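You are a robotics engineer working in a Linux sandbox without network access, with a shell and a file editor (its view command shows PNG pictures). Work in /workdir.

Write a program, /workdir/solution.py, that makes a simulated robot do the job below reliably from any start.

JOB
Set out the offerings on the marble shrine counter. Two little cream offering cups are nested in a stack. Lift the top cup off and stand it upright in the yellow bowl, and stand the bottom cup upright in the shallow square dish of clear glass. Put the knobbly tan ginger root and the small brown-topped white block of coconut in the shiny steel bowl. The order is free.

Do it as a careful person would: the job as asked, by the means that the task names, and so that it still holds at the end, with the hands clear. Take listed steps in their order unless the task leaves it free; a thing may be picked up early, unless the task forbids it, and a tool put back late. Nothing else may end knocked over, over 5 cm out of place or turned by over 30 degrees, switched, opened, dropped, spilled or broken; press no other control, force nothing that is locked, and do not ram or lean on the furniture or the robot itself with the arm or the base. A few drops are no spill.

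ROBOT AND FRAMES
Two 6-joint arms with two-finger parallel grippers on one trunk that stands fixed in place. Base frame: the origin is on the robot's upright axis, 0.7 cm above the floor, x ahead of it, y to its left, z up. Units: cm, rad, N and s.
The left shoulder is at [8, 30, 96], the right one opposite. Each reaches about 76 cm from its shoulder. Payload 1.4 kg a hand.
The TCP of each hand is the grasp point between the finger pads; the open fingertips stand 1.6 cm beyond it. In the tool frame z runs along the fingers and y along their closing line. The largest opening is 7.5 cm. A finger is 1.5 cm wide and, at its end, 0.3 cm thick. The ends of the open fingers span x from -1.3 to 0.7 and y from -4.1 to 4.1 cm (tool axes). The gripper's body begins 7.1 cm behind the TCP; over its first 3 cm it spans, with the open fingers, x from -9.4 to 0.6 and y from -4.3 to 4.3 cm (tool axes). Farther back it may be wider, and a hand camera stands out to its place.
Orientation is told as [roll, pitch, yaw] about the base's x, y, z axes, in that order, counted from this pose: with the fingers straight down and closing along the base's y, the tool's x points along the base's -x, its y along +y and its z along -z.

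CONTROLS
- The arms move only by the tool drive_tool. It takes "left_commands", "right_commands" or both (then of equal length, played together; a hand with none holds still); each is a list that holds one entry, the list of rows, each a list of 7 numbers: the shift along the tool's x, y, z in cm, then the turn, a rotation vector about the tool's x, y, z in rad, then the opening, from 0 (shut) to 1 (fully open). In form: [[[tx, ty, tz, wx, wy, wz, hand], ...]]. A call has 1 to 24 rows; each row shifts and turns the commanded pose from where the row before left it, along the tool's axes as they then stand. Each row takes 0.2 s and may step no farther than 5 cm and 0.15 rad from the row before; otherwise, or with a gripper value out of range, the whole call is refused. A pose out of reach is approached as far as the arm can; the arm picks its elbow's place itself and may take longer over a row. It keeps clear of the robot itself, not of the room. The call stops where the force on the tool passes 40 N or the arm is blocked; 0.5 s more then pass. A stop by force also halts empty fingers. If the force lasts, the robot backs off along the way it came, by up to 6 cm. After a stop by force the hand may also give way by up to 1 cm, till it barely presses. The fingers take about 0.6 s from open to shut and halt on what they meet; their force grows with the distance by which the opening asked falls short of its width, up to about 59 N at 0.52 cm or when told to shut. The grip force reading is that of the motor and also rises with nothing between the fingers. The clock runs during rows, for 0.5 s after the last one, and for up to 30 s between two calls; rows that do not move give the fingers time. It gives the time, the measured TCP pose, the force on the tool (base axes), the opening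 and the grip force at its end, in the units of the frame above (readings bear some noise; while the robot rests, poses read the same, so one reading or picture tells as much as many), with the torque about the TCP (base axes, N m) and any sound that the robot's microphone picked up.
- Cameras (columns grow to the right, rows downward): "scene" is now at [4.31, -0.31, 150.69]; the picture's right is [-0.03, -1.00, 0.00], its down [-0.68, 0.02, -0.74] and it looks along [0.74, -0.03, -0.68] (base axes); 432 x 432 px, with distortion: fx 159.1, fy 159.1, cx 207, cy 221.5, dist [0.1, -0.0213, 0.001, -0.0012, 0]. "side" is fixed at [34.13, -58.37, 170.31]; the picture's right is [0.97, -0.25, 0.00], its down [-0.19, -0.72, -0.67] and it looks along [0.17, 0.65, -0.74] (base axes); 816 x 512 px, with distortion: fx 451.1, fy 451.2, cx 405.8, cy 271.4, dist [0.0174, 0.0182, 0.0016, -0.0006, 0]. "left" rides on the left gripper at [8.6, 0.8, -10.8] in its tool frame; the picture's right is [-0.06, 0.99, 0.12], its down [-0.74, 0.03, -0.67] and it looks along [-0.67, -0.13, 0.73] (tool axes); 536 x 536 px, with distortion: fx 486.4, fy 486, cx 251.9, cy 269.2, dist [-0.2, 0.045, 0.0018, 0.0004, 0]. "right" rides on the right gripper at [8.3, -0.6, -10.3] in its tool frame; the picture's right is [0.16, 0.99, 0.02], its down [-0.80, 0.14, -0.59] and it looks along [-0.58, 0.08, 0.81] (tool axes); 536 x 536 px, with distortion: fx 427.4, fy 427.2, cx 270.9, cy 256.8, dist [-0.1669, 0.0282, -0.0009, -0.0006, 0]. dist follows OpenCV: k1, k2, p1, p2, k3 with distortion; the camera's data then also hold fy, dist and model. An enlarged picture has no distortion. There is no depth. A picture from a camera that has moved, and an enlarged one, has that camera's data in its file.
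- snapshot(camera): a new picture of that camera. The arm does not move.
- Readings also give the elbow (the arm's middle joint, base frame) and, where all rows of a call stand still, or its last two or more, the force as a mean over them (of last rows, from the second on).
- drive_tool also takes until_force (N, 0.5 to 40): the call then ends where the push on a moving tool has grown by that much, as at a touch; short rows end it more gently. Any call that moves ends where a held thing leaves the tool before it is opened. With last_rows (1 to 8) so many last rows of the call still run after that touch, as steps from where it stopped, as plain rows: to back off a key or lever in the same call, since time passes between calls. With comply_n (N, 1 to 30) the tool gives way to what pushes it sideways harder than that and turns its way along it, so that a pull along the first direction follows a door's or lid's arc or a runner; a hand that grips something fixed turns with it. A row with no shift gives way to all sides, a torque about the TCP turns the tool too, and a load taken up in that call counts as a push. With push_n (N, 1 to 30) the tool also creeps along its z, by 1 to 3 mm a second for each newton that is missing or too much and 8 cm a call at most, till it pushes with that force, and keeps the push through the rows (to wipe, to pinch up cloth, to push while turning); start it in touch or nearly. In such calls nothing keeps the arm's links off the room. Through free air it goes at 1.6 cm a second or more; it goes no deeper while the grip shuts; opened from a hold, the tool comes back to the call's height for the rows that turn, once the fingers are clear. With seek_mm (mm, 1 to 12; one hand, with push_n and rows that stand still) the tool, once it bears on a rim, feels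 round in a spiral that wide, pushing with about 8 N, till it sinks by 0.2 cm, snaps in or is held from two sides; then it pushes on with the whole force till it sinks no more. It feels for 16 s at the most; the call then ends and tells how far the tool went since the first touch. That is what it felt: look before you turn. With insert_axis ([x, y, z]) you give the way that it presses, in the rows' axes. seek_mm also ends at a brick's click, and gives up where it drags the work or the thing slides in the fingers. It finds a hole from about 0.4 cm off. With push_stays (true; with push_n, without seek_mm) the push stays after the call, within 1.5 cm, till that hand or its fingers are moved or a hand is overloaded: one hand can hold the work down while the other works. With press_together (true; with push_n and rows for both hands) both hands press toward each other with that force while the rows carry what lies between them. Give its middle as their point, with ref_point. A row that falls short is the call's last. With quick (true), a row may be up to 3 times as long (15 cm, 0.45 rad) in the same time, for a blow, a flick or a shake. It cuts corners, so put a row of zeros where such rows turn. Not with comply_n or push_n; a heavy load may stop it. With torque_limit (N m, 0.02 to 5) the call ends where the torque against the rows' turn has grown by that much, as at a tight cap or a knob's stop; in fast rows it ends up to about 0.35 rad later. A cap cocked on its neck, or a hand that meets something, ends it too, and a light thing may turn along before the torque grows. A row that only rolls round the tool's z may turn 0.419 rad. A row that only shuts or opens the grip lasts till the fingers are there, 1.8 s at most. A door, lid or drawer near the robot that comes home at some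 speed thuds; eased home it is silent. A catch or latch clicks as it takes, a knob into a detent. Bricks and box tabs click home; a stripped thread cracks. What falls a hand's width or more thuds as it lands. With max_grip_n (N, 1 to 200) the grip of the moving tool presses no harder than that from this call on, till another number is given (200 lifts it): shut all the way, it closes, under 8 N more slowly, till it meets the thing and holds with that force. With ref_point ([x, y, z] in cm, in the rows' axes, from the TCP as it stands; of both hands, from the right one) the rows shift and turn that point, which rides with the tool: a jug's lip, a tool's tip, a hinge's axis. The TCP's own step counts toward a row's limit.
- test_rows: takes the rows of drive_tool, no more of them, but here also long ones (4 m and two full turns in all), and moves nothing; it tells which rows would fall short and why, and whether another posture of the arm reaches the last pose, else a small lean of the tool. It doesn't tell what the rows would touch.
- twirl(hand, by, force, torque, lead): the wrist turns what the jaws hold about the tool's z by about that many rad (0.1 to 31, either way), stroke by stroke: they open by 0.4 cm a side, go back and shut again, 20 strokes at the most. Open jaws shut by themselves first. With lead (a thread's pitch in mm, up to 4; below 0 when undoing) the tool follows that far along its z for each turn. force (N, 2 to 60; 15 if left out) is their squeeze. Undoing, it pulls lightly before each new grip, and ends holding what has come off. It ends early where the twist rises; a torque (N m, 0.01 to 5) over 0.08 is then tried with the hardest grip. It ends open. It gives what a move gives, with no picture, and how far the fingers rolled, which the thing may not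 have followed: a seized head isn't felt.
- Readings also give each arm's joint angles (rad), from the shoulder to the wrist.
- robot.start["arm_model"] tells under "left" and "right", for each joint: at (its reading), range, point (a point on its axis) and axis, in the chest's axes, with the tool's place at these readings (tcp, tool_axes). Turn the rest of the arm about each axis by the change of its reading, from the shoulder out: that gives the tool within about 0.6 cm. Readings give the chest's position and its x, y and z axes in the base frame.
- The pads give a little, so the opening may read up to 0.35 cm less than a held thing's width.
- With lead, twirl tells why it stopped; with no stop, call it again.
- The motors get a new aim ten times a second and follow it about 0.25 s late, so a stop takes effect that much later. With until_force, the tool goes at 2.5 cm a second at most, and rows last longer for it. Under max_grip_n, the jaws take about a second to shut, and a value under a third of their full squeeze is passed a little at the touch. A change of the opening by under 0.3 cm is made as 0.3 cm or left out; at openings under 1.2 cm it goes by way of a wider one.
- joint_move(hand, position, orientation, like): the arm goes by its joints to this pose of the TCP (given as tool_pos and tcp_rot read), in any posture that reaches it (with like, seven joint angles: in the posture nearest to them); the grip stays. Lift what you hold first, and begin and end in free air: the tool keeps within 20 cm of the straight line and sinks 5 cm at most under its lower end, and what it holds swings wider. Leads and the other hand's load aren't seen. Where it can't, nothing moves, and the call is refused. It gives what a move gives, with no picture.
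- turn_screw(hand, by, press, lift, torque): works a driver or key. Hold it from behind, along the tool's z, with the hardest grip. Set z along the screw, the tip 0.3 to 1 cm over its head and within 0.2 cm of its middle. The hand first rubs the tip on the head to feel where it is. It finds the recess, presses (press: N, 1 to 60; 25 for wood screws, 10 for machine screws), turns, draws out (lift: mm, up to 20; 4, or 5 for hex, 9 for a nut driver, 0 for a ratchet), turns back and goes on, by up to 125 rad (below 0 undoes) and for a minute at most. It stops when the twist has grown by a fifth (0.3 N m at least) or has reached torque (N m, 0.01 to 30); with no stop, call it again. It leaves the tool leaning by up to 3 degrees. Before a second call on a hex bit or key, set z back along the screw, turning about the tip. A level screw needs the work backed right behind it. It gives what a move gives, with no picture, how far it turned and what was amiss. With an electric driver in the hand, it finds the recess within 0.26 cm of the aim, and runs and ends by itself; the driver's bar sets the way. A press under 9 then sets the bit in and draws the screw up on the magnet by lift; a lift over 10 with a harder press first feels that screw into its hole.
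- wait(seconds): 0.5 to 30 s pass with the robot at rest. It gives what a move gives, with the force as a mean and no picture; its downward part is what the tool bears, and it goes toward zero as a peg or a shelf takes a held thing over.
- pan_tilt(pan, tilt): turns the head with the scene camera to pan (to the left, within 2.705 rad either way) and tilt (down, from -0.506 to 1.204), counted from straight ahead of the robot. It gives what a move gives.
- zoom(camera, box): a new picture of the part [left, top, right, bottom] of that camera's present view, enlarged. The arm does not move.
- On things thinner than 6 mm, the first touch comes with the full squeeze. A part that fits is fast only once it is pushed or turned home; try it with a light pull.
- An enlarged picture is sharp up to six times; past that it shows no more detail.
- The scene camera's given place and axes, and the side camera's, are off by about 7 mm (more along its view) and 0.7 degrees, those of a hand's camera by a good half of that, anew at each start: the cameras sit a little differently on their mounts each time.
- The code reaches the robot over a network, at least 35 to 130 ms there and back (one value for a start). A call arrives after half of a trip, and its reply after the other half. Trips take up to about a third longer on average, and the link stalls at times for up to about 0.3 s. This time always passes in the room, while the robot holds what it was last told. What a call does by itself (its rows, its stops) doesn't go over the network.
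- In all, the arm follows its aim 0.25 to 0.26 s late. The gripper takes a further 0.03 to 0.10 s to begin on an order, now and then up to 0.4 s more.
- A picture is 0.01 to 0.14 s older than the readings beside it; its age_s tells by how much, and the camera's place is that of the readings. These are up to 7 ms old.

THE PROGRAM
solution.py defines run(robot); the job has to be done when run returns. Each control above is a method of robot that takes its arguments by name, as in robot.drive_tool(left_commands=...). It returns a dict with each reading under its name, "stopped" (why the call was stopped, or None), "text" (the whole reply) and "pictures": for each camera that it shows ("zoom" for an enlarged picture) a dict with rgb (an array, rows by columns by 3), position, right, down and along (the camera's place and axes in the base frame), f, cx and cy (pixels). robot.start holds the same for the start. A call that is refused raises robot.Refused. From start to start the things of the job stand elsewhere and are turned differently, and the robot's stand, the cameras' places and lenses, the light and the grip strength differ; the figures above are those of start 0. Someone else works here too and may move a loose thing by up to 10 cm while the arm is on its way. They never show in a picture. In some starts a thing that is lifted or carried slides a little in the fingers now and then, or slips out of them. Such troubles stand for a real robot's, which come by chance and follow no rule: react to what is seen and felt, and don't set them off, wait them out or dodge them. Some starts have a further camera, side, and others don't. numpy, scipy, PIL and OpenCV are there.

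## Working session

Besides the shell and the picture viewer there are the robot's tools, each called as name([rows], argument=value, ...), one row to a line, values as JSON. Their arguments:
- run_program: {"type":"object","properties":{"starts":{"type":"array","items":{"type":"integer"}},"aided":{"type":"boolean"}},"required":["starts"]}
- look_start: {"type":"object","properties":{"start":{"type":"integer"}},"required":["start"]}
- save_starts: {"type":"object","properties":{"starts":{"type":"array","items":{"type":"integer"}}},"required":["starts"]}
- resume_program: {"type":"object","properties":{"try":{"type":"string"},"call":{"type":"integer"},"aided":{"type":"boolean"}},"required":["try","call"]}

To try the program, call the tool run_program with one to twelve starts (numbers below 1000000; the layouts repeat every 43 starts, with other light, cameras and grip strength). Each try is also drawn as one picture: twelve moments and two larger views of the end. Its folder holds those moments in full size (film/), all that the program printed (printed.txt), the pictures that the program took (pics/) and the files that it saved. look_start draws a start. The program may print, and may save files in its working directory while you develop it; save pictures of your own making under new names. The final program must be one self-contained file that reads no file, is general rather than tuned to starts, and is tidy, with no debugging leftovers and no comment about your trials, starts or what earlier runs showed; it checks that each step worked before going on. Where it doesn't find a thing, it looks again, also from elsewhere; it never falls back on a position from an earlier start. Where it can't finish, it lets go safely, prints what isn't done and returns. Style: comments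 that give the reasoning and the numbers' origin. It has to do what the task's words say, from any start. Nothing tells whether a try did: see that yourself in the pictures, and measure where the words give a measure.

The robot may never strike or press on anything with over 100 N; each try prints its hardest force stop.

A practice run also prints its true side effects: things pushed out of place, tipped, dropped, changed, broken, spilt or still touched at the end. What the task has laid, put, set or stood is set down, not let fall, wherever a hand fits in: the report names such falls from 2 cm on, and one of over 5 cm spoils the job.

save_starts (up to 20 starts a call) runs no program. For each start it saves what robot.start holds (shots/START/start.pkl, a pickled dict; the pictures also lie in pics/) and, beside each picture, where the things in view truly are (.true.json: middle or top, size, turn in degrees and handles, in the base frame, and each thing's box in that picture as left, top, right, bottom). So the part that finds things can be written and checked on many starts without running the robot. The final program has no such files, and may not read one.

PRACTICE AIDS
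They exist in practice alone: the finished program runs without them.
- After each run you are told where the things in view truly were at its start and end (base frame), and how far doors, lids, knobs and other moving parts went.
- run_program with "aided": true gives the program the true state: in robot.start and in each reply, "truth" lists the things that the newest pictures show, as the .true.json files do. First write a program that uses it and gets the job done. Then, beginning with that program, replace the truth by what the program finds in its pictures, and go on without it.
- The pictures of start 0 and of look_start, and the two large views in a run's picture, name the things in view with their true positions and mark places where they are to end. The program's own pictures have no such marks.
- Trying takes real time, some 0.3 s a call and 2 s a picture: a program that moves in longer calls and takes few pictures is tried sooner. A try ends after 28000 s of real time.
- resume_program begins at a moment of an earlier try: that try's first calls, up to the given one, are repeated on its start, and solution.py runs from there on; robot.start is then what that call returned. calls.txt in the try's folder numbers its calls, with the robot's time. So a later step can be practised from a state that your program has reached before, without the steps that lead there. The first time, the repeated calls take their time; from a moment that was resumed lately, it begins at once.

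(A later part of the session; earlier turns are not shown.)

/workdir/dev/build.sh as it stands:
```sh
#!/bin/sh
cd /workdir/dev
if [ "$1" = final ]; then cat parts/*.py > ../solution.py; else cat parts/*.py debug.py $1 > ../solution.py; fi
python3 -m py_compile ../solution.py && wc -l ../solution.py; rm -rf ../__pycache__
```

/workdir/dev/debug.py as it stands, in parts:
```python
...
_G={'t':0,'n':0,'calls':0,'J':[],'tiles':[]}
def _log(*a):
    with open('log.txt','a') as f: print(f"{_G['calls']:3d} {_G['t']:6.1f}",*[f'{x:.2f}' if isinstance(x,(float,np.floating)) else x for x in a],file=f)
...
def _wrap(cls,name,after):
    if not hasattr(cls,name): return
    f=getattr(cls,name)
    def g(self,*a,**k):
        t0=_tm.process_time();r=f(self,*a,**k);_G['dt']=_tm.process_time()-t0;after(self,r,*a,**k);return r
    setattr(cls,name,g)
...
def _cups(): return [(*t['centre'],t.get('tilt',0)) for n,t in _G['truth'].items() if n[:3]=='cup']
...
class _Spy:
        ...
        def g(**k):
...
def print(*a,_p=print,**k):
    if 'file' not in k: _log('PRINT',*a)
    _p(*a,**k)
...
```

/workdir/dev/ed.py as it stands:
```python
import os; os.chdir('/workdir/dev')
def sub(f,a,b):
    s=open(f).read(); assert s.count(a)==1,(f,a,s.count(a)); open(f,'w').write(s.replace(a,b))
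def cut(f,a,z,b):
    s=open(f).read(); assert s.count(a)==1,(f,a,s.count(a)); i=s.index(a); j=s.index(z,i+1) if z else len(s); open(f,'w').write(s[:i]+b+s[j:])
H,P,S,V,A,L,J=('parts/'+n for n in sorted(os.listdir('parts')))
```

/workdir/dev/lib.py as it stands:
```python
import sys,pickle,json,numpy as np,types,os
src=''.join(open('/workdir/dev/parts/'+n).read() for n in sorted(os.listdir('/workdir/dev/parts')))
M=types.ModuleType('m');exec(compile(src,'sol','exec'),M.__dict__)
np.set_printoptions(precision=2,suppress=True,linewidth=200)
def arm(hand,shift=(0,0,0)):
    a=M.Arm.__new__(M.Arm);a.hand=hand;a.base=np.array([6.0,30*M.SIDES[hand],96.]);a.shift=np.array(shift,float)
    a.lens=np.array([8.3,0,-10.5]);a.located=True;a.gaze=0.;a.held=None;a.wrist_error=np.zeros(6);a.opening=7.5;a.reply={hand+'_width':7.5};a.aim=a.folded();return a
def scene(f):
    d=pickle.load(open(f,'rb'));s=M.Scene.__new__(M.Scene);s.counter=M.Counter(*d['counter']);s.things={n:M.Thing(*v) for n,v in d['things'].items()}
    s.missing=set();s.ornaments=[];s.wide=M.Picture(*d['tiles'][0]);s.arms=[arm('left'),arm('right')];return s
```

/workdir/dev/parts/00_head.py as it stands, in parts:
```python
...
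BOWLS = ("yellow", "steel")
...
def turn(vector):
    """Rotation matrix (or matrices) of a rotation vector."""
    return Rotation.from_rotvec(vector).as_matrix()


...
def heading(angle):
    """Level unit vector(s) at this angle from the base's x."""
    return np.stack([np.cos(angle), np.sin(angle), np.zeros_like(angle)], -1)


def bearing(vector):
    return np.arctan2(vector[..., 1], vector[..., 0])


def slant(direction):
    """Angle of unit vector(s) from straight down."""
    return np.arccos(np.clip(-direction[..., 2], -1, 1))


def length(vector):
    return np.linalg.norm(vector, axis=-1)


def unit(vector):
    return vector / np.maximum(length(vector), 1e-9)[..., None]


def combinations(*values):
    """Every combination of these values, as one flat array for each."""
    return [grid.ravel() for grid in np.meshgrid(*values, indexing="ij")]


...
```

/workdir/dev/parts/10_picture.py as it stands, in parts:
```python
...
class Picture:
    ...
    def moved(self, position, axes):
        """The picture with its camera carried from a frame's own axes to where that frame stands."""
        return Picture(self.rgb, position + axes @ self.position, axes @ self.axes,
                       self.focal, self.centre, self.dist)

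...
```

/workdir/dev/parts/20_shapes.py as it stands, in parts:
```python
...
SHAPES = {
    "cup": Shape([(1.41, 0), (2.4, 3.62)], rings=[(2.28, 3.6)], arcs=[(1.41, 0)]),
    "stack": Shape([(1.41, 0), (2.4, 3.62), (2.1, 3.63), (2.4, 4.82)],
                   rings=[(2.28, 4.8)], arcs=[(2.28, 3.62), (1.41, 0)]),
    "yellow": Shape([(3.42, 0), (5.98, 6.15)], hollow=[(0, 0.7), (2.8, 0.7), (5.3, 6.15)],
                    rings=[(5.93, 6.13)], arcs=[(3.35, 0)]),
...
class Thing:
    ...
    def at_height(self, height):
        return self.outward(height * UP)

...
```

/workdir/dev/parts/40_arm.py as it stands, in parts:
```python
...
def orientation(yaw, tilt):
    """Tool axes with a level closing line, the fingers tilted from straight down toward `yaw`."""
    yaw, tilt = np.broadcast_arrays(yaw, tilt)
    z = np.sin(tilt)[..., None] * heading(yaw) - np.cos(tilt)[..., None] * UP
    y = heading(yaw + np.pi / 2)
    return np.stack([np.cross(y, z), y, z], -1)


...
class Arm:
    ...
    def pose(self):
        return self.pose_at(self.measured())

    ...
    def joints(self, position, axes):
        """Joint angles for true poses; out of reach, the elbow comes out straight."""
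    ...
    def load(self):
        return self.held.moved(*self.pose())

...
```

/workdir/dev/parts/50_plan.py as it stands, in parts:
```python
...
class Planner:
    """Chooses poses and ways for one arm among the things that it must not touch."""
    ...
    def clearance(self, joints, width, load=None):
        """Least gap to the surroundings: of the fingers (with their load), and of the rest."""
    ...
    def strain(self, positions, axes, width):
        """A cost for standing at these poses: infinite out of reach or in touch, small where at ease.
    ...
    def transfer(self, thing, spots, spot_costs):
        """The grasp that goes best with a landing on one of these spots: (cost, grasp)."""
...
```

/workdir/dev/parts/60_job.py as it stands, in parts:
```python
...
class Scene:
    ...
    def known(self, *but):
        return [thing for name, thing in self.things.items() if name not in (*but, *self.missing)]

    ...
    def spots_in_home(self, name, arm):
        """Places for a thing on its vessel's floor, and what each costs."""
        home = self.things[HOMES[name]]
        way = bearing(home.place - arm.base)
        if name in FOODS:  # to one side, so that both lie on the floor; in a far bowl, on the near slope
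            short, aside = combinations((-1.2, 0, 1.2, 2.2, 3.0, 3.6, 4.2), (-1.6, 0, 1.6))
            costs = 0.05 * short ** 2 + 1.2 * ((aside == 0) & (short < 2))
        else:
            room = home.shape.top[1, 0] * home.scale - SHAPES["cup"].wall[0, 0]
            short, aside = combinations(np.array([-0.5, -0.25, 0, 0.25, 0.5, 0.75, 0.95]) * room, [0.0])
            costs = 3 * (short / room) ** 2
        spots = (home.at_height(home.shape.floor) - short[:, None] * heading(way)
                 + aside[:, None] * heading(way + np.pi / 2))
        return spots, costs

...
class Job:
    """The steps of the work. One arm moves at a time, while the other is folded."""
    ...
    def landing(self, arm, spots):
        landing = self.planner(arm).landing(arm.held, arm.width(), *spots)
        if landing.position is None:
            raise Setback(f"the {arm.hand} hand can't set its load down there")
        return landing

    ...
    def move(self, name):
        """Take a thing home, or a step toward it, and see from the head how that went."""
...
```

```bash
cd /workdir/dev && cat > t15.py <<'EOF'
from lib import *
import glob
D=M.DEGREE
f=sorted(glob.glob('/workdir/runs/073_start85/tiles*.pkl'))[1]
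s=scene(f);a=s.arms[0];y0=s.things['yellow'];print(s.counter.z,y0.place,y0.scale,M.length((y0.place-a.base)*M.LEVEL))
way=M.unit((y0.place-a.base)*M.LEVEL)
def rim_pinches(b,way):
    (r0,h0),(r1,h1)=b.shape.wall[-2:];flare=np.arctan2(r1-r0,h1-h0)
    sides,tilts=M.combinations(way+np.radians(np.arange(60,301,4)),np.radians(np.arange(20,81,3)))
    out=[]
    for sg in (1,-1):
        # closing line (tool y) along +-outward
        axes=M.turn(flare*M.heading(sides+np.pi/2))@M.orientation(sides-sg*np.pi/2,tilts)
        up=M.turn(flare*M.heading(sides+np.pi/2))@M.UP
        pts=b.at_height(h1)+b.scale*(r1+b.shape.top[-2,0])/2*M.heading(sides)
        pos=pts-1.2*up-axes@M.CORNER
        out.append((sides,tilts,pos,axes))
    return [np.concatenate(c) for c in zip(*out)]
for dz in (0,1.5):
  for d in (-3,-2,-1,0,1,2,3,3.5,4,5):
    s=scene(f);s.counter.z+=dz
    for n in s.things: s.things[n]=s.things[n].moved(dz*M.UP)
    b=s.things['yellow']=s.things['yellow'].moved(-d*way)
    P=M.Planner(a,s.counter,s.known('top cup'));sp=s.spots_in_home('top cup',a);c,g=P.transfer(s.things['top cup'],*sp)
    txt='none'
    if g:
        L=P.landing(g.held,g.width,*sp);txt=f"cost {c:.1f} gt {M.slant(g.axes[:,2])/D:.0f} lt {M.slant(L.axes[:,2])/D:.0f} fall {L.fall:.1f}"
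    sides,tilts,pos,axes=rim_pinches(b,M.bearing(way))
    st=M.Planner(a,s.counter,s.known('yellow')).strain(pos,axes,3.0);i=np.argmin(st)
    print(dz,d,txt,'| rim',np.isfinite(st).sum(),f'{st[i]:.2f} side {(sides[i]-M.bearing(way))/D-180:.0f} tilt {tilts[i]/D:.0f} slant {M.slant(axes[i][:,2])/D:.0f}',a.joints(pos[i],axes[i]))
EOF
python3 t15.py
```

```text
94.05497497900365 [75.54  0.89 94.05] 0.9987833680385869 75.39016199007719
0 -3 none | rim 0 inf side -120 tilt 20 slant 30 [-0.26  1.24  0.24  1.6  -0.52  0.58]
0 -2 none | rim 0 inf side -120 tilt 20 slant 30 [-0.26  1.24  0.24  1.61 -0.52  0.58]
0 -1 none | rim 0 inf side -120 tilt 20 slant 30 [-0.26  1.23  0.24  1.61 -0.52  0.58]
0 0 cost 23.1 gt 70 lt 76 fall 3.2 | rim 14 1.46 side 64 tilt 71 slant 73 [-0.42  1.07  0.64  0.18 -0.28  0.51]
0 1 cost 16.9 gt 70 lt 73 fall 2.4 | rim 27 0.40 side 60 tilt 68 slant 70 [-0.41  1.03  0.67  0.24 -0.33  0.55]
0 2 cost 13.6 gt 68 lt 71 fall 2.0 | rim 38 0.13 side 60 tilt 68 slant 70 [-0.41  0.95  0.82  0.18 -0.33  0.55]
0 3 cost 11.1 gt 68 lt 68 fall 1.6 | rim 53 0.04 side 60 tilt 65 slant 67 [-0.42  0.92  0.83  0.24 -0.3   0.56]
0 3.5 cost 10.3 gt 64 lt 67 fall 1.4 | rim 63 0.04 side 60 tilt 65 slant 67 [-0.42  0.89  0.89  0.21 -0.3   0.56]
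0 4 cost 9.4 gt 68 lt 68 fall 1.2 | rim 77 0.04 side 60 tilt 65 slant 67 [-0.42  0.86  0.95  0.19 -0.3   0.56]
0 5 cost 8.0 gt 62 lt 65 fall 1.0 | rim 104 0.03 side 60 tilt 59 slant 62 [-0.44  0.88  0.83  0.37 -0.22  0.57]
1.5 -3 none | rim 0 inf side -120 tilt 20 slant 30 [-0.26  1.23  0.24  1.62 -0.52  0.58]
1.5 -2 none | rim 0 inf side -120 tilt 20 slant 30 [-0.26  1.22  0.24  1.63 -0.52  0.58]
1.5 -1 none | rim 0 inf side -120 tilt 20 slant 30 [-0.26  1.22  0.24  1.63 -0.52  0.58]
1.5 0 cost 30.4 gt 70 lt 79 fall 3.8 | rim 8 1.92 side 60 tilt 71 slant 73 [-0.4   1.09  0.54  0.27 -0.37  0.54]
1.5 1 cost 19.5 gt 68 lt 74 fall 2.6 | rim 21 0.80 side 60 tilt 68 slant 70 [-0.41  1.05  0.57  0.33 -0.33  0.55]
1.5 2 cost 15.6 gt 70 lt 73 fall 2.4 | rim 30 0.23 side 60 tilt 68 slant 70 [-0.41  0.96  0.74  0.24 -0.33  0.55]
1.5 3 cost 12.3 gt 70 lt 70 fall 1.8 | rim 42 0.12 side 60 tilt 68 slant 70 [-0.41  0.89  0.87  0.18 -0.33  0.55]
1.5 3.5 cost 11.2 gt 68 lt 68 fall 1.6 | rim 51 0.05 side 60 tilt 65 slant 67 [-0.42  0.9   0.82  0.28 -0.3   0.56]
1.5 4 cost 10.4 gt 64 lt 67 fall 1.4 | rim 60 0.04 side 60 tilt 65 slant 67 [-0.42  0.86  0.88  0.25 -0.3   0.56]
1.5 5 cost 9.0 gt 68 lt 68 fall 1.2 | rim 88 0.03 side 60 tilt 62 slant 64 [-0.43  0.84  0.88  0.32 -0.26  0.57]
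```

```bash
cd /workdir/dev && cat > /tmp/e.py <<'EOF'
from ed import *
sub(J,'''        else:
            room = home.shape.top[1, 0] * home.scale - SHAPES["cup"].wall[0, 0]
            short, aside = combinations(np.array([-0.5, -0.25, 0, 0.25, 0.5, 0.75, 0.95]) * room, [0.0])
            costs = 3 * (short / room) ** 2
''','''        else:  # in the middle; where a bowl's floor is out of reach, on the near slope, down which it slides
            room = home.shape.top[1, 0] * home.scale - SHAPES["cup"].wall[0, 0]
            short, aside = combinations(np.arange(-0.48, 2.5 if home.kind in BOWLS else 1, 0.24) * room, [0.0])
            costs = 3 * np.minimum(short / room, 1) ** 2
''')
EOF
PYTHONPATH=. python3 /tmp/e.py; cat > t15.py <<'EOF'
from lib import *
import glob
D=M.DEGREE
f=sorted(glob.glob('/workdir/runs/073_start85/tiles*.pkl'))[1]
s=scene(f);a=s.arms[0];y0=s.things['yellow']
way=M.unit((y0.place-a.base)*M.LEVEL)
for dz in (0,1.5):
  for d in (-3,-2.5,-2,-1.5,-1,-.5,0,1,2,3,4,5,7,9):
    s=scene(f);s.counter.z+=dz
    for n in s.things: s.things[n]=s.things[n].moved(dz*M.UP)
    b=s.things['yellow']=s.things['yellow'].moved(-d*way)
    P=M.Planner(a,s.counter,s.known('top cup'));sp=s.spots_in_home('top cup',a);c,g=P.transfer(s.things['top cup'],*sp)
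    txt='none'
    if g:
        L=P.landing(g.held,g.width,*sp);tot=(L.position+L.axes@g.held.middle-L.spot)[2]-g.held.shape.height/2
        j=a.joints(L.position,L.axes)
        txt=f"cost {c:.1f} gt {M.slant(g.axes[:,2])/D:.0f} lt {M.slant(L.axes[:,2])/D:.0f} fall {L.fall:.1f} total {tot:.1f} short {M.length((L.spot-b.place)*M.LEVEL):.1f} gaps {np.ravel(P.clearance(j[None],5.7))} elbow {j[2]:.2f}"
    print(dz,d,txt)
EOF
python3 t15.py; grep -h "look l\|confirm yellow" ../runs/073_start42/log.txt | head -8 | cut -c1-140;  grep -h "look l\|confirm yellow" ../runs/073_start85/log.txt | head -6 | cut -c1-140
```

```text
0 -3 none
0 -2.5 cost 31.0 gt 70 lt 79 fall 0.2 total 4.0 short 3.3 gaps [1.39 0.15] elbow 0.57
0 -2 cost 27.0 gt 68 lt 77 fall 0.6 total 3.6 short 3.0 gaps [1.17 0.34] elbow 0.48
0 -1.5 cost 22.3 gt 66 lt 75 fall 0.0 total 3.0 short 3.0 gaps [0.62 0.25] elbow 0.49
0 -1 cost 21.5 gt 68 lt 74 fall 0.0 total 3.2 short 3.0 gaps [0.83 0.66] elbow 0.51
0 -0.5 cost 18.8 gt 70 lt 73 fall 0.0 total 2.6 short 2.7 gaps [0.45 0.33] elbow 0.50
0 0 cost 18.2 gt 66 lt 72 fall 0.0 total 2.5 short 2.7 gaps [0.35 0.46] elbow 0.56
0 1 cost 16.2 gt 70 lt 70 fall 0.8 total 2.1 short 2.0 gaps [0.29 0.59] elbow 0.47
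0 2 cost 13.6 gt 68 lt 71 fall 2.0 total 2.1 short 0.7 gaps [0.51 0.3 ] elbow 0.50
0 3 cost 11.1 gt 68 lt 68 fall 1.6 total 1.6 short 0.7 gaps [0.3 0.6] elbow 0.50
0 4 cost 9.6 gt 64 lt 67 fall 1.4 total 1.5 short 0.3 gaps [0.25 0.76] elbow 0.58
0 5 cost 7.9 gt 62 lt 65 fall 1.0 total 1.1 short 0.3 gaps [0.21 0.9 ] elbow 0.51
0 7 cost 5.2 gt 60 lt 60 fall 0.6 total 0.6 short 0.3 gaps [0.22 1.4 ] elbow 0.52
0 9 cost 2.8 gt 56 lt 56 fall 0.2 total 0.2 short 0.3 gaps [0.2  1.45] elbow 0.60
1.5 -3 none
1.5 -2.5 none
1.5 -2 cost 31.0 gt 70 lt 79 fall 0.2 total 4.0 short 3.3 gaps [1.39 0.15] elbow 0.57
1.5 -1.5 cost 27.0 gt 68 lt 77 fall 0.6 total 3.6 short 3.0 gaps [1.17 0.34] elbow 0.48
1.5 -1 cost 22.3 gt 66 lt 75 fall 0.0 total 3.0 short 3.0 gaps [0.62 0.25] elbow 0.49
1.5 -0.5 cost 21.6 gt 68 lt 74 fall 0.0 total 3.2 short 3.0 gaps [0.83 0.66] elbow 0.50
1.5 0 cost 18.8 gt 70 lt 73 fall 0.0 total 2.6 short 2.7 gaps [0.45 0.33] elbow 0.49
1.5 1 cost 17.4 gt 68 lt 71 fall 0.4 total 2.3 short 2.3 gaps [0.21 0.53] elbow 0.51
1.5 2 cost 15.3 gt 66 lt 69 fall 0.8 total 2.0 short 2.0 gaps [0.25 0.73] elbow 0.51
1.5 3 cost 12.2 gt 70 lt 70 fall 1.8 total 1.8 short 0.7 gaps [0.35 0.27] elbow 0.53
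1.5 4 cost 10.3 gt 64 lt 67 fall 1.4 total 1.5 short 0.7 gaps [0.25 0.76] elbow 0.53
1.5 5 cost 9.1 gt 64 lt 67 fall 1.2 total 1.3 short 0.3 gaps [0.21 0.56] elbow 0.55
1.5 7 cost 5.8 gt 64 lt 64 fall 0.8 total 0.8 short 0.3 gaps [0.16 0.88] elbow 0.72
1.5 9 cost 3.6 gt 54 lt 57 fall 0.2 total 0.3 short 0.3 gaps [0.16 1.4 ] elbow 0.58
 11   36.2   look l reg [-2.33  1.36  0.77] [-2.8   1.88 -0.21]
 14   40.0   look l NOREG [-2.33  1.36  0.8 ] [-2.8   1.88 -0.21]
 18   43.3   look l NOREG [-2.33  1.36  0.62] [-2.8   1.88 -0.21]
 34   62.1   look l NOREG [-2.33  1.36  0.61] [-2.8   1.88 -0.21] held [ 1.41 -0.04  1.63] lean 1 0.78
 36   64.5   look l NOREG [-2.33  1.36  0.61] [-2.8   1.88 -0.21] held [ 1.39 -0.01  1.61] lean 12 0.76
 36   64.5   confirm yellow 0.42 [ 0.25 -1.13  0.35]
 38   67.5   look l NOREG [-2.33  1.36  0.26] [-2.8   1.88 -0.21] held [ 1.11 -0.07  1.66] lean 14 0.70
 38   67.5   confirm yellow 0.05 [-0.18 -0.15  0.03]
 11   34.9   look l reg [-1.65 -0.64 -0.85] [-3.33  1.92 -0.06]
 14   38.5   look l reg [-1.67 -1.04 -0.96] [-3.23  2.42 -0.48]
 17   41.3   look l NOREG [-1.67 -1.04 -0.86] [-3.23  2.42 -0.48]
 40   66.0   look l reg [-1.46 -0.68 -0.91] [-3.03  2.04 -0.42] held [ 1.39 -0.11  1.63] lean 1 0.55
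 42   68.2   look l NOREG [-1.46 -0.68 -0.91] [-3.03  2.04 -0.42] held [ 1.38 -0.08  1.64] lean 1 0.64
105  158.7   look l reg [-1.27 -0.61 -0.9 ] [-3.06  1.61 -0.38]
```

```bash
cd /workdir/dev && cat > x14.py <<'EOF'
def _rel(s,r,o,*a):
    if o>4 and _G.get('rel'): s.robot.snapshot(camera='scene');_log('   open',float(o),s.pose()[0],_cups(),_G['truth']['yellow']['centre'])
_wrap(Arm,'grip',_rel)
_sd=Job.set_down
def _sd2(s,*a): _G['rel']=1;_sd(s,*a);_G['rel']=0
Job.set_down=_sd2
def _run(robot):
    job=Job(robot);job.move('top cup')
EOF
sh build.sh x14.py; cd ../runs/073_start42; python3 - <<'EOF'
import cv2,numpy as np
cv2.imwrite('/tmp/m.jpg',np.hstack([cv2.resize(cv2.imread(f'h{n:03d}.jpg'),(400,400)) for n in (18,36,38)]))
EOF
```

```text
1866 ../solution.py
```

View /tmp/m.jpg

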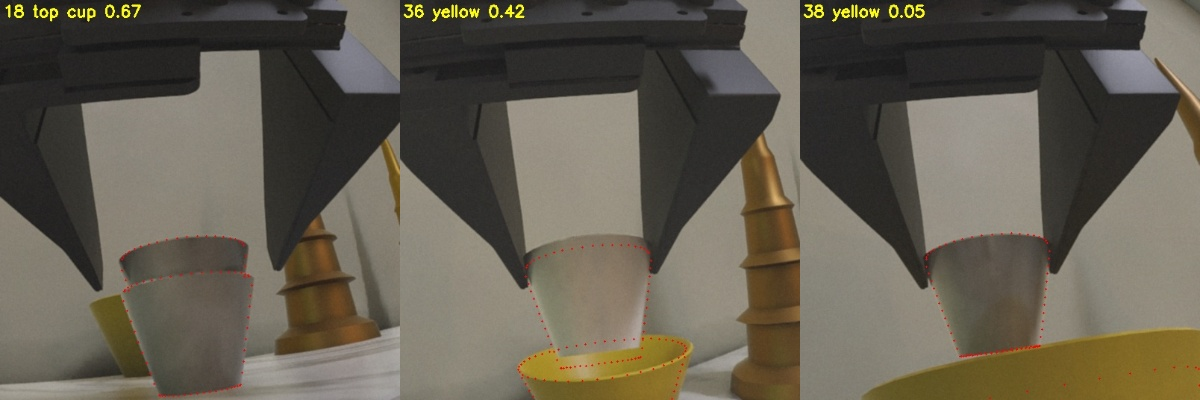

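run_program(starts=[42,85,128,171,214,257], aided=true)

```text
start 42: the program ran to its end; ended at 101 s after 60 calls; force stops 0; side effects: none; picture: runs/074_start42/film.png
truly, at the start (base frame, cm): offering cup middle [57.0, 7.0, 98.0], turned -176.0 degrees; yellow dish middle [75.4, 1.0, 98.1], turned -87.0 degrees; offering cup middle [57.0, 7.0, 96.9], turned -176.0 degrees; glass ashtray middle [58.1, -22.0, 96.3], turned -134.0 degrees; fresh ginger root middle [61.1, 41.8, 96.2], turned 95.0 degrees; weighing bowl middle [59.7, 25.9, 97.8], turned 121.0 degrees; dried coconut piece middle [52.3, 40.4, 95.9], turned -170.0 degrees; pagoda ornament middle [72.9, -14.8, 110.1], turned -129.0 degrees; pagoda ornament middle [78.0, -45.3, 113.9], turned 174.0 degrees; pagoda ornament middle [71.5, 41.9, 107.2], turned 173.0 degrees; incense bowl middle [57.2, 64.6, 99.6], turned -178.0 degrees
truly, at the end (base frame, cm): offering cup middle [56.8, 6.9, 98.2], turned -176.0 degrees; yellow dish middle [75.4, 1.0, 98.1], turned -87.0 degrees; offering cup middle [56.8, 6.9, 96.9], turned -177.0 degrees; glass ashtray middle [58.1, -22.0, 96.3], turned -134.0 degrees; fresh ginger root middle [61.1, 41.8, 96.2], turned 95.0 degrees; weighing bowl middle [59.7, 25.9, 97.8], turned 121.0 degrees; dried coconut piece middle [52.3, 40.4, 95.9], turned -170.0 degrees
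Moving the top cup: the load slipped out of the left hand.

start 85: the program ran to its end; ended at 93 s after 65 calls; force stops 0; side effects: none; picture: runs/074_start85/film.png
truly, at the start (base frame, cm): offering cup middle [57.0, 7.0, 98.0], turned -176.0 degrees; yellow dish middle [75.4, 1.0, 98.1], turned -87.0 degrees; offering cup middle [57.0, 7.0, 96.9], turned -176.0 degrees; glass ashtray middle [58.1, -22.0, 96.3], turned -134.0 degrees; fresh ginger root middle [61.1, 41.8, 96.2], turned 95.0 degrees; weighing bowl middle [59.7, 25.9, 97.8], turned 121.0 degrees; dried coconut piece middle [52.3, 40.4, 95.9], turned -170.0 degrees; pagoda ornament middle [72.9, -14.8, 110.1], turned -129.0 degrees; pagoda ornament middle [78.0, -45.3, 113.9], turned 174.0 degrees; pagoda ornament middle [71.5, 41.9, 107.2], turned 173.0 degrees
truly, at the end (base frame, cm): offering cup middle [54.6, 15.2, 96.9], turned -163.0 degrees; yellow dish middle [75.4, 1.0, 98.1], turned -87.0 degrees; offering cup middle [56.9, 7.0, 96.9], turned -175.0 degrees; glass ashtray middle [58.1, -22.0, 96.3], turned -134.0 degrees; fresh ginger root middle [61.1, 41.8, 96.2], turned 95.0 degrees; weighing bowl middle [59.7, 25.9, 97.8], turned 121.0 degrees; dried coconut piece middle [52.3, 40.4, 95.9], turned -170.0 degrees
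Moving the top cup: the left hand can't set its load down there.

start 128: the program ran to its end; ended at 92 s after 62 calls; force stops 0; side effects: offering cup tipped; offering cup was let fall 5 cm into its place; picture: runs/074_start128/film.png
truly, at the start (base frame, cm): offering cup middle [57.0, 7.0, 98.0], turned -176.0 degrees; yellow dish middle [75.4, 1.0, 98.1], turned -87.0 degrees; offering cup middle [57.0, 7.0, 96.9], turned -176.0 degrees; glass ashtray middle [58.1, -22.0, 96.3], turned -134.0 degrees; fresh ginger root middle [61.1, 41.8, 96.2], turned 95.0 degrees; weighing bowl middle [59.7, 25.9, 97.8], turned 121.0 degrees; dried coconut piece middle [52.3, 40.4, 95.9], turned -170.0 degrees; pagoda ornament middle [72.9, -14.8, 110.1], turned -129.0 degrees; pagoda ornament middle [78.0, -45.3, 113.9], turned 174.0 degrees; pagoda ornament middle [71.5, 41.9, 107.2], turned 173.0 degrees; incense bowl middle [57.2, 64.6, 99.6], turned -178.0 degrees
truly, at the end (base frame, cm): offering cup middle [76.1, 0.2, 97.3], turned -142.0 degrees; yellow dish middle [75.5, 0.9, 98.1], turned -87.0 degrees; offering cup middle [56.8, 6.9, 96.9], turned -175.0 degrees; glass ashtray middle [58.1, -22.0, 96.3], turned -134.0 degrees; fresh ginger root middle [61.1, 41.8, 96.2], turned 95.0 degrees; weighing bowl middle [59.7, 25.9, 97.8], turned 121.0 degrees; dried coconut piece middle [52.3, 40.4, 95.9], turned -170.0 degrees

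start 171: the program ran to its end; ended at 101 s after 71 calls; force stops 0; side effects: offering cup was let fall 3 cm into its place; picture: runs/074_start171/film.png
truly, at the start (base frame, cm): offering cup middle [57.0, 7.0, 98.0], turned -176.0 degrees; yellow dish middle [75.4, 1.0, 98.1], turned -87.0 degrees; offering cup middle [57.0, 7.0, 96.9], turned -176.0 degrees; glass ashtray middle [58.1, -22.0, 96.3], turned -134.0 degrees; fresh ginger root middle [61.1, 41.8, 96.2], turned 95.0 degrees; weighing bowl middle [59.7, 25.9, 97.8], turned 121.0 degrees; dried coconut piece middle [52.3, 40.4, 95.9], turned -170.0 degrees; pagoda ornament middle [72.9, -14.8, 110.1], turned -129.0 degrees; pagoda ornament middle [78.0, -45.3, 113.9], turned 174.0 degrees; pagoda ornament middle [71.5, 41.9, 107.2], turned 173.0 degrees; incense bowl middle [57.2, 64.6, 99.6], turned -178.0 degrees
truly, at the end (base frame, cm): offering cup middle [75.6, 1.5, 97.3], turned 174.0 degrees; yellow dish middle [75.4, 1.0, 98.1], turned -86.0 degrees; offering cup middle [56.9, 7.1, 96.9], turned -176.0 degrees; glass ashtray middle [58.1, -22.0, 96.3], turned -134.0 degrees; fresh ginger root middle [61.1, 41.8, 96.2], turned 95.0 degrees; weighing bowl middle [59.7, 25.9, 97.8], turned 121.0 degrees; dried coconut piece middle [52.3, 40.4, 95.9], turned -170.0 degrees

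start 214: the program ran to its end; ended at 94 s after 67 calls; force stops 0; side effects: none; picture: runs/074_start214/film.png
truly, at the start (base frame, cm): offering cup middle [57.0, 7.0, 98.0], turned -176.0 degrees; yellow dish middle [75.4, 1.0, 98.1], turned -87.0 degrees; offering cup middle [57.0, 7.0, 96.9], turned -176.0 degrees; glass ashtray middle [58.1, -22.0, 96.3], turned -134.0 degrees; fresh ginger root middle [61.1, 41.8, 96.2], turned 95.0 degrees; weighing bowl middle [59.7, 25.9, 97.8], turned 121.0 degrees; dried coconut piece middle [52.3, 40.4, 95.9], turned -170.0 degrees; pagoda ornament middle [72.9, -14.8, 110.1], turned -129.0 degrees; pagoda ornament middle [78.0, -45.3, 113.9], turned 174.0 degrees; pagoda ornament middle [71.5, 41.9, 107.2], turned 173.0 degrees
truly, at the end (base frame, cm): offering cup middle [54.3, 14.9, 96.9], turned -165.0 degrees; yellow dish middle [75.4, 1.0, 98.1], turned -87.0 degrees; offering cup middle [57.1, 7.0, 96.9], turned -175.0 degrees; glass ashtray middle [58.1, -22.0, 96.3], turned -134.0 degrees; fresh ginger root middle [61.1, 41.8, 96.2], turned 95.0 degrees; weighing bowl middle [59.7, 25.9, 97.8], turned 121.0 degrees; dried coconut piece middle [52.3, 40.4, 95.9], turned -170.0 degrees
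Moving the top cup: the left hand can't set its load down there.

start 257: the program ran to its end; ended at 110 s after 70 calls; force stops 0; side effects: offering cup tipped; offering cup was let fall 4 cm into its place; picture: runs/074_start257/film.png
truly, at the start (base frame, cm): offering cup middle [57.0, 7.0, 98.0], turned -176.0 degrees; yellow dish middle [75.4, 1.0, 98.1], turned -87.0 degrees; offering cup middle [57.0, 7.0, 96.9], turned -176.0 degrees; glass ashtray middle [58.1, -22.0, 96.3], turned -134.0 degrees; fresh ginger root middle [61.1, 41.8, 96.2], turned 95.0 degrees; weighing bowl middle [59.7, 25.9, 97.8], turned 121.0 degrees; dried coconut piece middle [52.3, 40.4, 95.9], turned -170.0 degrees; pagoda ornament middle [72.9, -14.8, 110.1], turned -129.0 degrees; pagoda ornament middle [78.0, -45.3, 113.9], turned 174.0 degrees; pagoda ornament middle [71.5, 41.9, 107.2], turned 173.0 degrees; incense bowl middle [57.2, 64.6, 99.6], turned -178.0 degrees
truly, at the end (base frame, cm): offering cup middle [76.3, 1.2, 97.3], turned -125.0 degrees; yellow dish middle [75.4, 1.1, 98.1], turned -86.0 degrees; offering cup middle [55.3, 7.0, 96.9], turned 169.0 degrees; glass ashtray middle [58.1, -22.0, 96.3], turned -134.0 degrees; fresh ginger root middle [61.1, 41.8, 96.2], turned 95.0 degrees; weighing bowl middle [59.7, 25.9, 97.8], turned 121.0 degrees; dried coconut piece middle [52.3, 40.4, 95.9], turned -170.0 degrees
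```

```bash
cd /workdir/runs && for s in 128 171 257 214; do echo == $s; grep "survey z\|look l\|confirm yellow\|landing\|  open" 074_start$s/log.txt | cut -c1-150 | awk '/open/{n++; if(n>1) next} {print}' | sed 's/|ste.*//'; done; cd ../dev; python3 - <<'EOF'
import glob,json,numpy as np,re,os
print(len(glob.glob('/workdir/shots/*')))
r={}
for d in glob.glob('/workdir/shots/*'):
    k=int(os.path.basename(d))%43
    for f in glob.glob(d+'/**/*scene*.true.json',recursive=True):
        j=json.load(open(f));j=j if isinstance(j,list) else j.get('things',j)
        t={x['name']:x['centre'] for x in j if 'centre' in x}
        r[k]=[round(min(np.hypot(t[n][0]-6,t[n][1]-s) for s in (30,-30)),1) for n in ('yellow dish','weighing bowl','glass ashtray') if n in t]
for i in range(3): print(sorted([(v[i],k) for k,v in r.items() if len(v)==3])[-9:])
EOF
```

```text
== 128
  9   10.5 survey z 95.6 50-86 |yel 76.0,1.2 1.65 
 11   40.8   look l reg [-1.42 -0.93  0.64] [-3.4   2.95  0.85]
 14   44.9   look l reg [-1.18 -0.73  0.67] [-2.97  2.36  0.63]
 16   46.7   look l reg [-1.18 -0.64  0.65] [-3.24  3.07  0.38]
 36   68.4   look l reg [-1.31 -0.94  0.53] [-3.17  3.2   0.51] held [ 1.65 -0.11  1.6 ] lean 0 0.61
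 36   68.4   landing 21.04 yaw -22 tilt 77 fall 1.20 total 2.92 0.0s
 38   71.0   look l reg [-0.9  -0.55  0.2 ] [-3.16  3.06  0.6 ] held [ 1.67 -0.13  1.63] lean 12 0.76
 38   71.0   confirm yellow 0.75 [ 0.07  0.03 -0.06]
 40   74.2   look l NOREG [-0.9  -0.55  0.26] [-3.16  3.06  0.6 ] held [ 1.64 -0.08  1.7 ] lean 12 0.70
 40   74.2   confirm yellow 0.61 [-0.13 -0.66  0.54]
 40   74.2   landing 27.34 yaw -23 tilt 80 fall 2.80 total 3.64 0.0s
 47   79.8    open 4.36 [ 72.81   1.91 104.52] [(74.0, 2.0, 102.1, 10), (56.8, 6.9, 96.9, 0)] [75.4, 1.0, 98.1]
== 171
  9   10.5 survey z 94.4 49-86 |yel 75.2,0.6 1.60 
 39   73.8   landing 21.38 yaw 24 tilt 74 fall 0.60 total 3.04 0.0s
 41   76.3   confirm yellow 0.68 [ 0.15 -0.07 -0.12]
 43   79.1   confirm yellow 0.74 [-0.05  0.2   0.24]
 43   79.1   landing 21.87 yaw 24 tilt 74 fall 0.00 total 3.17 0.0s
 56   88.7    open 4.32 [ 71.61  -0.88 101.21] [(72.6, -0.3, 100.0, 6), (56.9, 7.1, 96.9, 0)] [75.3, 1.0, 98.1]
== 257
  9   10.6 survey z 94.9 49-86 |yel 74.4,2.0 1.64 
 11   45.6   look l reg [-2.51  0.62  0.31] [-3.2   1.7   0.72]
 14   49.9   look l NOREG [-2.51  0.62  0.29] [-3.2   1.7   0.72]
 18   53.1   look l NOREG [-2.51  0.62  0.  ] [-3.2   1.7   0.72]
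 40   77.7   look l NOREG [-2.51  0.62 -0.03] [-3.2   1.7   0.72] held [ 1.39 -0.04  1.54] lean 1 0.84
 40   77.7   landing 22.38 yaw -22 tilt 79 fall 2.20 total 3.05 0.0s
 42   80.1   look l NOREG [-2.51  0.62 -0.03] [-3.2   1.7   0.72] held [ 1.42 -0.04  1.53] lean 13 0.79
 42   80.1   confirm yellow 0.42 [-0.16 -1.32  0.37]
 44   83.2   look l NOREG [-2.51  0.62 -0.41] [-3.2   1.7   0.72] held [ 1.35 -0.04  1.58] lean 14 0.78
 44   83.2   confirm yellow 0.13 [0.02 0.21 0.37]
 44   83.2   landing 22.94 yaw -23 tilt 79 fall 2.20 total 3.05 0.0s
 46   86.1   look l NOREG [-2.51  0.62 -0.41] [-3.2   1.7   0.72] held [ 1.39 -0.03  1.54] lean 10 0.71
 46   86.1   confirm yellow 0.67 [-0.17  0.41  0.2 ]
 48   89.1   look l NOREG [-2.51  0.62 -0.6 ] [-3.2   1.7   0.72] held [ 1.38 -0.01  1.6 ] lean 14 0.79
 48   89.1   confirm yellow 0.45 [-0.36  0.14  0.34]
 48   89.1   landing 22.77 yaw -8 tilt 79 fall 0.80 total 3.09 0.0s
 55   96.5    open 4.41 [ 69.86   2.39 102.32] [(72.2, 1.5, 101.1, 9), (55.3, 7.0, 96.9, 0)] [75.4, 1.0, 98.1]
== 214
  9   10.4 survey z 94.5 49-85 |yel 75.4,0.5 1.59 
 11   39.6   look l reg [-2.02 -0.99 -0.51] [-3.73  1.68 -0.1 ]
 14   43.6   look l reg [-1.73 -0.87 -0.35] [-3.11  1.   -0.04]
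 17   46.3   look l reg [-2.08 -1.13 -0.36] [-3.29  2.57 -0.24]
 20   48.5   look l reg [-2.12 -1.19 -0.43] [-3.59  2.56 -0.23]
 39   70.6   look l reg [-1.77 -1.26 -0.6 ] [-3.34  2.31 -0.29] held [1.75 0.02 1.46] lean 0 0.75
 39   70.6   landing 0.29 yaw -16 tilt 69 fall 0.00 total 0.01 0.0s
 41   73.0   look l reg [-1.89 -1.04 -0.3 ] [-3.16  1.35 -0.08] held [ 1.78 -0.01  1.46] lean 1 0.76
 41   73.0   landing 0.29 yaw -16 tilt 69 fall 0.00 total 0.01 0.0s
 52   81.5    open 4.36 [53.58 14.48 98.52] [(54.3, 14.9, 96.9, 1), (57.1, 7.0, 96.9, 0)] [75.4, 1.0, 98.1]
72
[(np.float64(61.7), 29), (np.float64(65.1), 22), (np.float64(65.3), 3), (np.float64(65.8), 0), (np.float64(66.8), 7), (np.float64(70.7), 14), (np.float64(71.9), 11), (np.float64(72.1), 20), (np.float64(72.4), 23)]
[(np.float64(66.8), 5), (np.float64(67.0), 21), (np.float64(67.6), 23), (np.float64(69.4), 28), (np.float64(69.8), 30), (np.float64(71.1), 3), (np.float64(72.4), 16), (np.float64(72.5), 22), (np.float64(74.1), 8)]
[(np.float64(57.6), 11), (np.float64(58.2), 23), (np.float64(58.4), 22), (np.float64(58.9), 19), (np.float64(59.0), 10), (np.float64(59.9), 24), (np.float64(64.3), 25), (np.float64(65.2), 2), (np.float64(71.5), 31)]
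```

```bash
cd /workdir/dev && grep -h "look r" ../runs/074_start171/log.txt | cut -c1-80 | sed -n '1p;$p'; cat > t15.py <<'EOF'
from lib import *
import glob
D=M.DEGREE
f=sorted(glob.glob('/workdir/runs/073_start85/tiles*.pkl'))[1]
s=scene(f);a=s.arms[0];y0=s.things['yellow']
way=M.unit((y0.place-a.base)*M.LEVEL)
def rim_pinches(b,way,ask):
    (r0,h0),(r1,h1)=b.shape.wall[-2:];flare=np.arctan2(r1-r0,h1-h0)+ask*D
    sides,sg,tilts=M.combinations(way+np.radians(np.arange(80,281,4)),(1,-1),np.radians(np.arange(-30,81,3)))
    axes=M.turn(flare*M.heading(sides+np.pi/2))@M.orientation(sides-sg*np.pi/2,tilts)
    pts=b.at_height(h1)+b.scale*(r1+b.shape.top[-2,0])/2*M.heading(sides)
    return sides,tilts,pts-axes@(-.25,0,.6),axes
dz=1
for ask in (0,8,15,22,30,38):
  print('askew',ask)
  for d in (-6,-5,-4,-3,-2,-1,0,2,4):
    s=scene(f);s.counter.z+=dz
    for n in s.things: s.things[n]=s.things[n].moved(dz*M.UP)
    b=s.things['yellow']=s.things['yellow'].moved(-d*way)
    sides,tilts,pos,axes=rim_pinches(b,M.bearing(way),ask)
    P=M.Planner(a,s.counter,s.known());st=P.strain(pos,axes,3.5);i=np.argmin(st)
    j=a.joints(pos[i],axes[i])
    if np.isfinite(st[i]): print(' ',d,np.isfinite(st).sum(),f'{st[i]:.2f} side {(sides[i]-M.bearing(way))/D-180:.0f} tilt {tilts[i]/D:.0f} slant {M.slant(axes[i][:,2])/D:.0f}',j,np.ravel(P.clearance(j[None],3.5)))
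    if st[i]<.15: break
EOF
python3 t15.py; python3 - <<'EOF'
import glob,re
for d in sorted(glob.glob('/workdir/runs/0[3-7]*_start*')):
    k=int(d.split('start')[1].split('_')[0])%43
    if k in (11,14,20,23):
        try: L=open(d+'/log.txt').read().split('\n')
        except: continue
        l=[x for x in L if 'landing' in x][:3];t=[x for x in L if 'truth' in x];p=[x[18:60] for x in L if 'PRINT' in x]
        print(d[14:],k,l[-1][12:60] if l else '',re.findall(r'cup0[^|]*',t[1]) if len(t)>1 else '',p[:2])
EOF
```

```text
 11   42.1   look r reg [ 0.04 -0.64 -0.6 ] [0.34 1.08 3.42]
 43   79.1   look r NOREG [-0.09 -0.86 -0.44] [0.4  1.03 3.33] held [1.35 0.03 1
askew 0
  2 19 0.40 side 60 tilt 69 slant 71 [-0.41  0.98  0.73  0.21 -0.34  0.54] [1.53 0.72]
  4 45 0.06 side 56 tilt 66 slant 68 [-0.4   0.88  0.88  0.23 -0.39  0.59] [1.54 1.43]
askew 8
  0 26 0.80 side -56 tilt 69 slant 72 [-0.38  1.09  0.56  0.26  0.37 -0.69] [1.48 0.99]
  2 67 0.07 side 60 tilt 69 slant 72 [-0.43  0.93  0.86  0.1  -0.28  0.66] [1.48 0.99]
askew 15
  -1 22 0.66 side -56 tilt 72 slant 76 [-0.38  1.08  0.65  0.1   0.37 -0.78] [1.31 0.68]
  0 60 0.17 side 56 tilt 69 slant 74 [-0.42  1.02  0.73  0.12 -0.32  0.79] [1.32 1.29]
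  2 118 0.01 side 60 tilt 66 slant 71 [-0.46  0.92  0.89  0.1  -0.18  0.76] [1.28 1.58]
askew 22
  -2 36 0.52 side 52 tilt 72 slant 77 [-0.4   1.11  0.63  0.08 -0.42  0.91] [1.1  1.09]
  -1 92 0.11 side -56 tilt 72 slant 77 [-0.37  1.03  0.78 -0.01  0.33 -0.88] [1.1  1.09]
askew 30
  -3 60 0.44 side -52 tilt 75 slant 81 [-0.39  1.14  0.65 -0.04  0.45 -1.01] [0.91 1.17]
  -2 136 0.08 side 56 tilt 75 slant 81 [-0.42  1.06  0.8  -0.12 -0.35  0.99] [0.91 1.17]
askew 38
  -4 64 0.74 side -52 tilt 78 slant 84 [-0.4   1.2   0.6  -0.11  0.48 -1.12] [0.62 1.49]
  -3 216 0.23 side 56 tilt 78 slant 84 [-0.42  1.12  0.76 -0.2  -0.39  1.11] [0.62 1.49]
  -2 534 0.12 side 64 tilt 78 slant 84 [-0.47  1.08  0.84 -0.24 -0.2   1.09] [0.62 1.49]
037_start54 11  landing 4.02 yaw 2 tilt 60 fall 2.47 0.0s ['cup0 62.0,1.6 y174 t0 '] ['oving the top cup: the load slipped out of']
037_start57 14  landing 2.86 yaw -22 tilt 30 fall 0.77 0.1s ['cup0 71.8,-3.7 y164 t0 '] ['oving the bottom cup: the bottom cup is no']
037_start63 20  landing -0.01 yaw 1 tilt 52 fall -0.00 0.0s ['cup0 72.9,-3.9 y177 t0 '] []
037_start66 23  landing 6.04 yaw -30 tilt 66 fall 3.63 0.1s ['cup0 73.9,-2.8 y165 t41 '] ['oving the bottom cup: the bottom cup is no', 'oving the top cup: there is no way to take']
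042_start100 14  landing 7.05 yaw 21 tilt 66 fall 0.80 total 0.9 ['cup0 72.2,-4.6 y167 t0 '] []
042_start106 20  landing 0.50 yaw -30 tilt 30 fall 0.00 total 0. ['cup0 71.8,-3.9 y177 t0 '] ['oving the bottom cup: the bottom cup is no', 'oving the bottom cup: the bottom cup is no']
042_start109 23  landing 0.00 yaw 3 tilt 50 fall 0.00 total 0.00 ['cup0 72.6,-5.0 y176 t0 '] []
042_start97 11  landing 0.02 yaw 3 tilt 54 fall 0.00 total 0.00 ['cup0 74.3,-6.6 y164 t0 '] ['oving the bottom cup: the load slipped out']
043_start106 20  landing 0.03 yaw 1 tilt 52 fall 0.00 total 0.01 ['cup0 72.0,-3.6 y176 t0 '] []
049_start97 11   []
050_start97 11   []
051_start97 11  landing 1.59 yaw -3 tilt 52 fall 0.00 total 0.0 ['cup0 73.6,-6.8 y164 t0 '] ['oving the bottom cup: the bottom cup is no']
052_start97 11   []
053_start97 11  landing 0.01 yaw 3 tilt 54 fall 0.00 total 0.00 ['cup0 73.4,-6.9 y167 t0 '] []
055_start183 11   []
058_start97 11  landing 6.41 yaw -14 tilt 54 fall 2.00 total 1. ['cup0 74.3,-6.5 y164 t0 '] ['oving the bottom cup: the bottom cup is no']
065_start57 14  landing 8.12 yaw 21 tilt 67 fall 1.00 total 1.0 ['cup0 72.4,-3.7 y166 t0 '] []
065_start63 20  landing 12.88 yaw 21 tilt 68 fall 1.60 total 1. ['cup0 72.0,-3.8 y177 t0 '] []
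```

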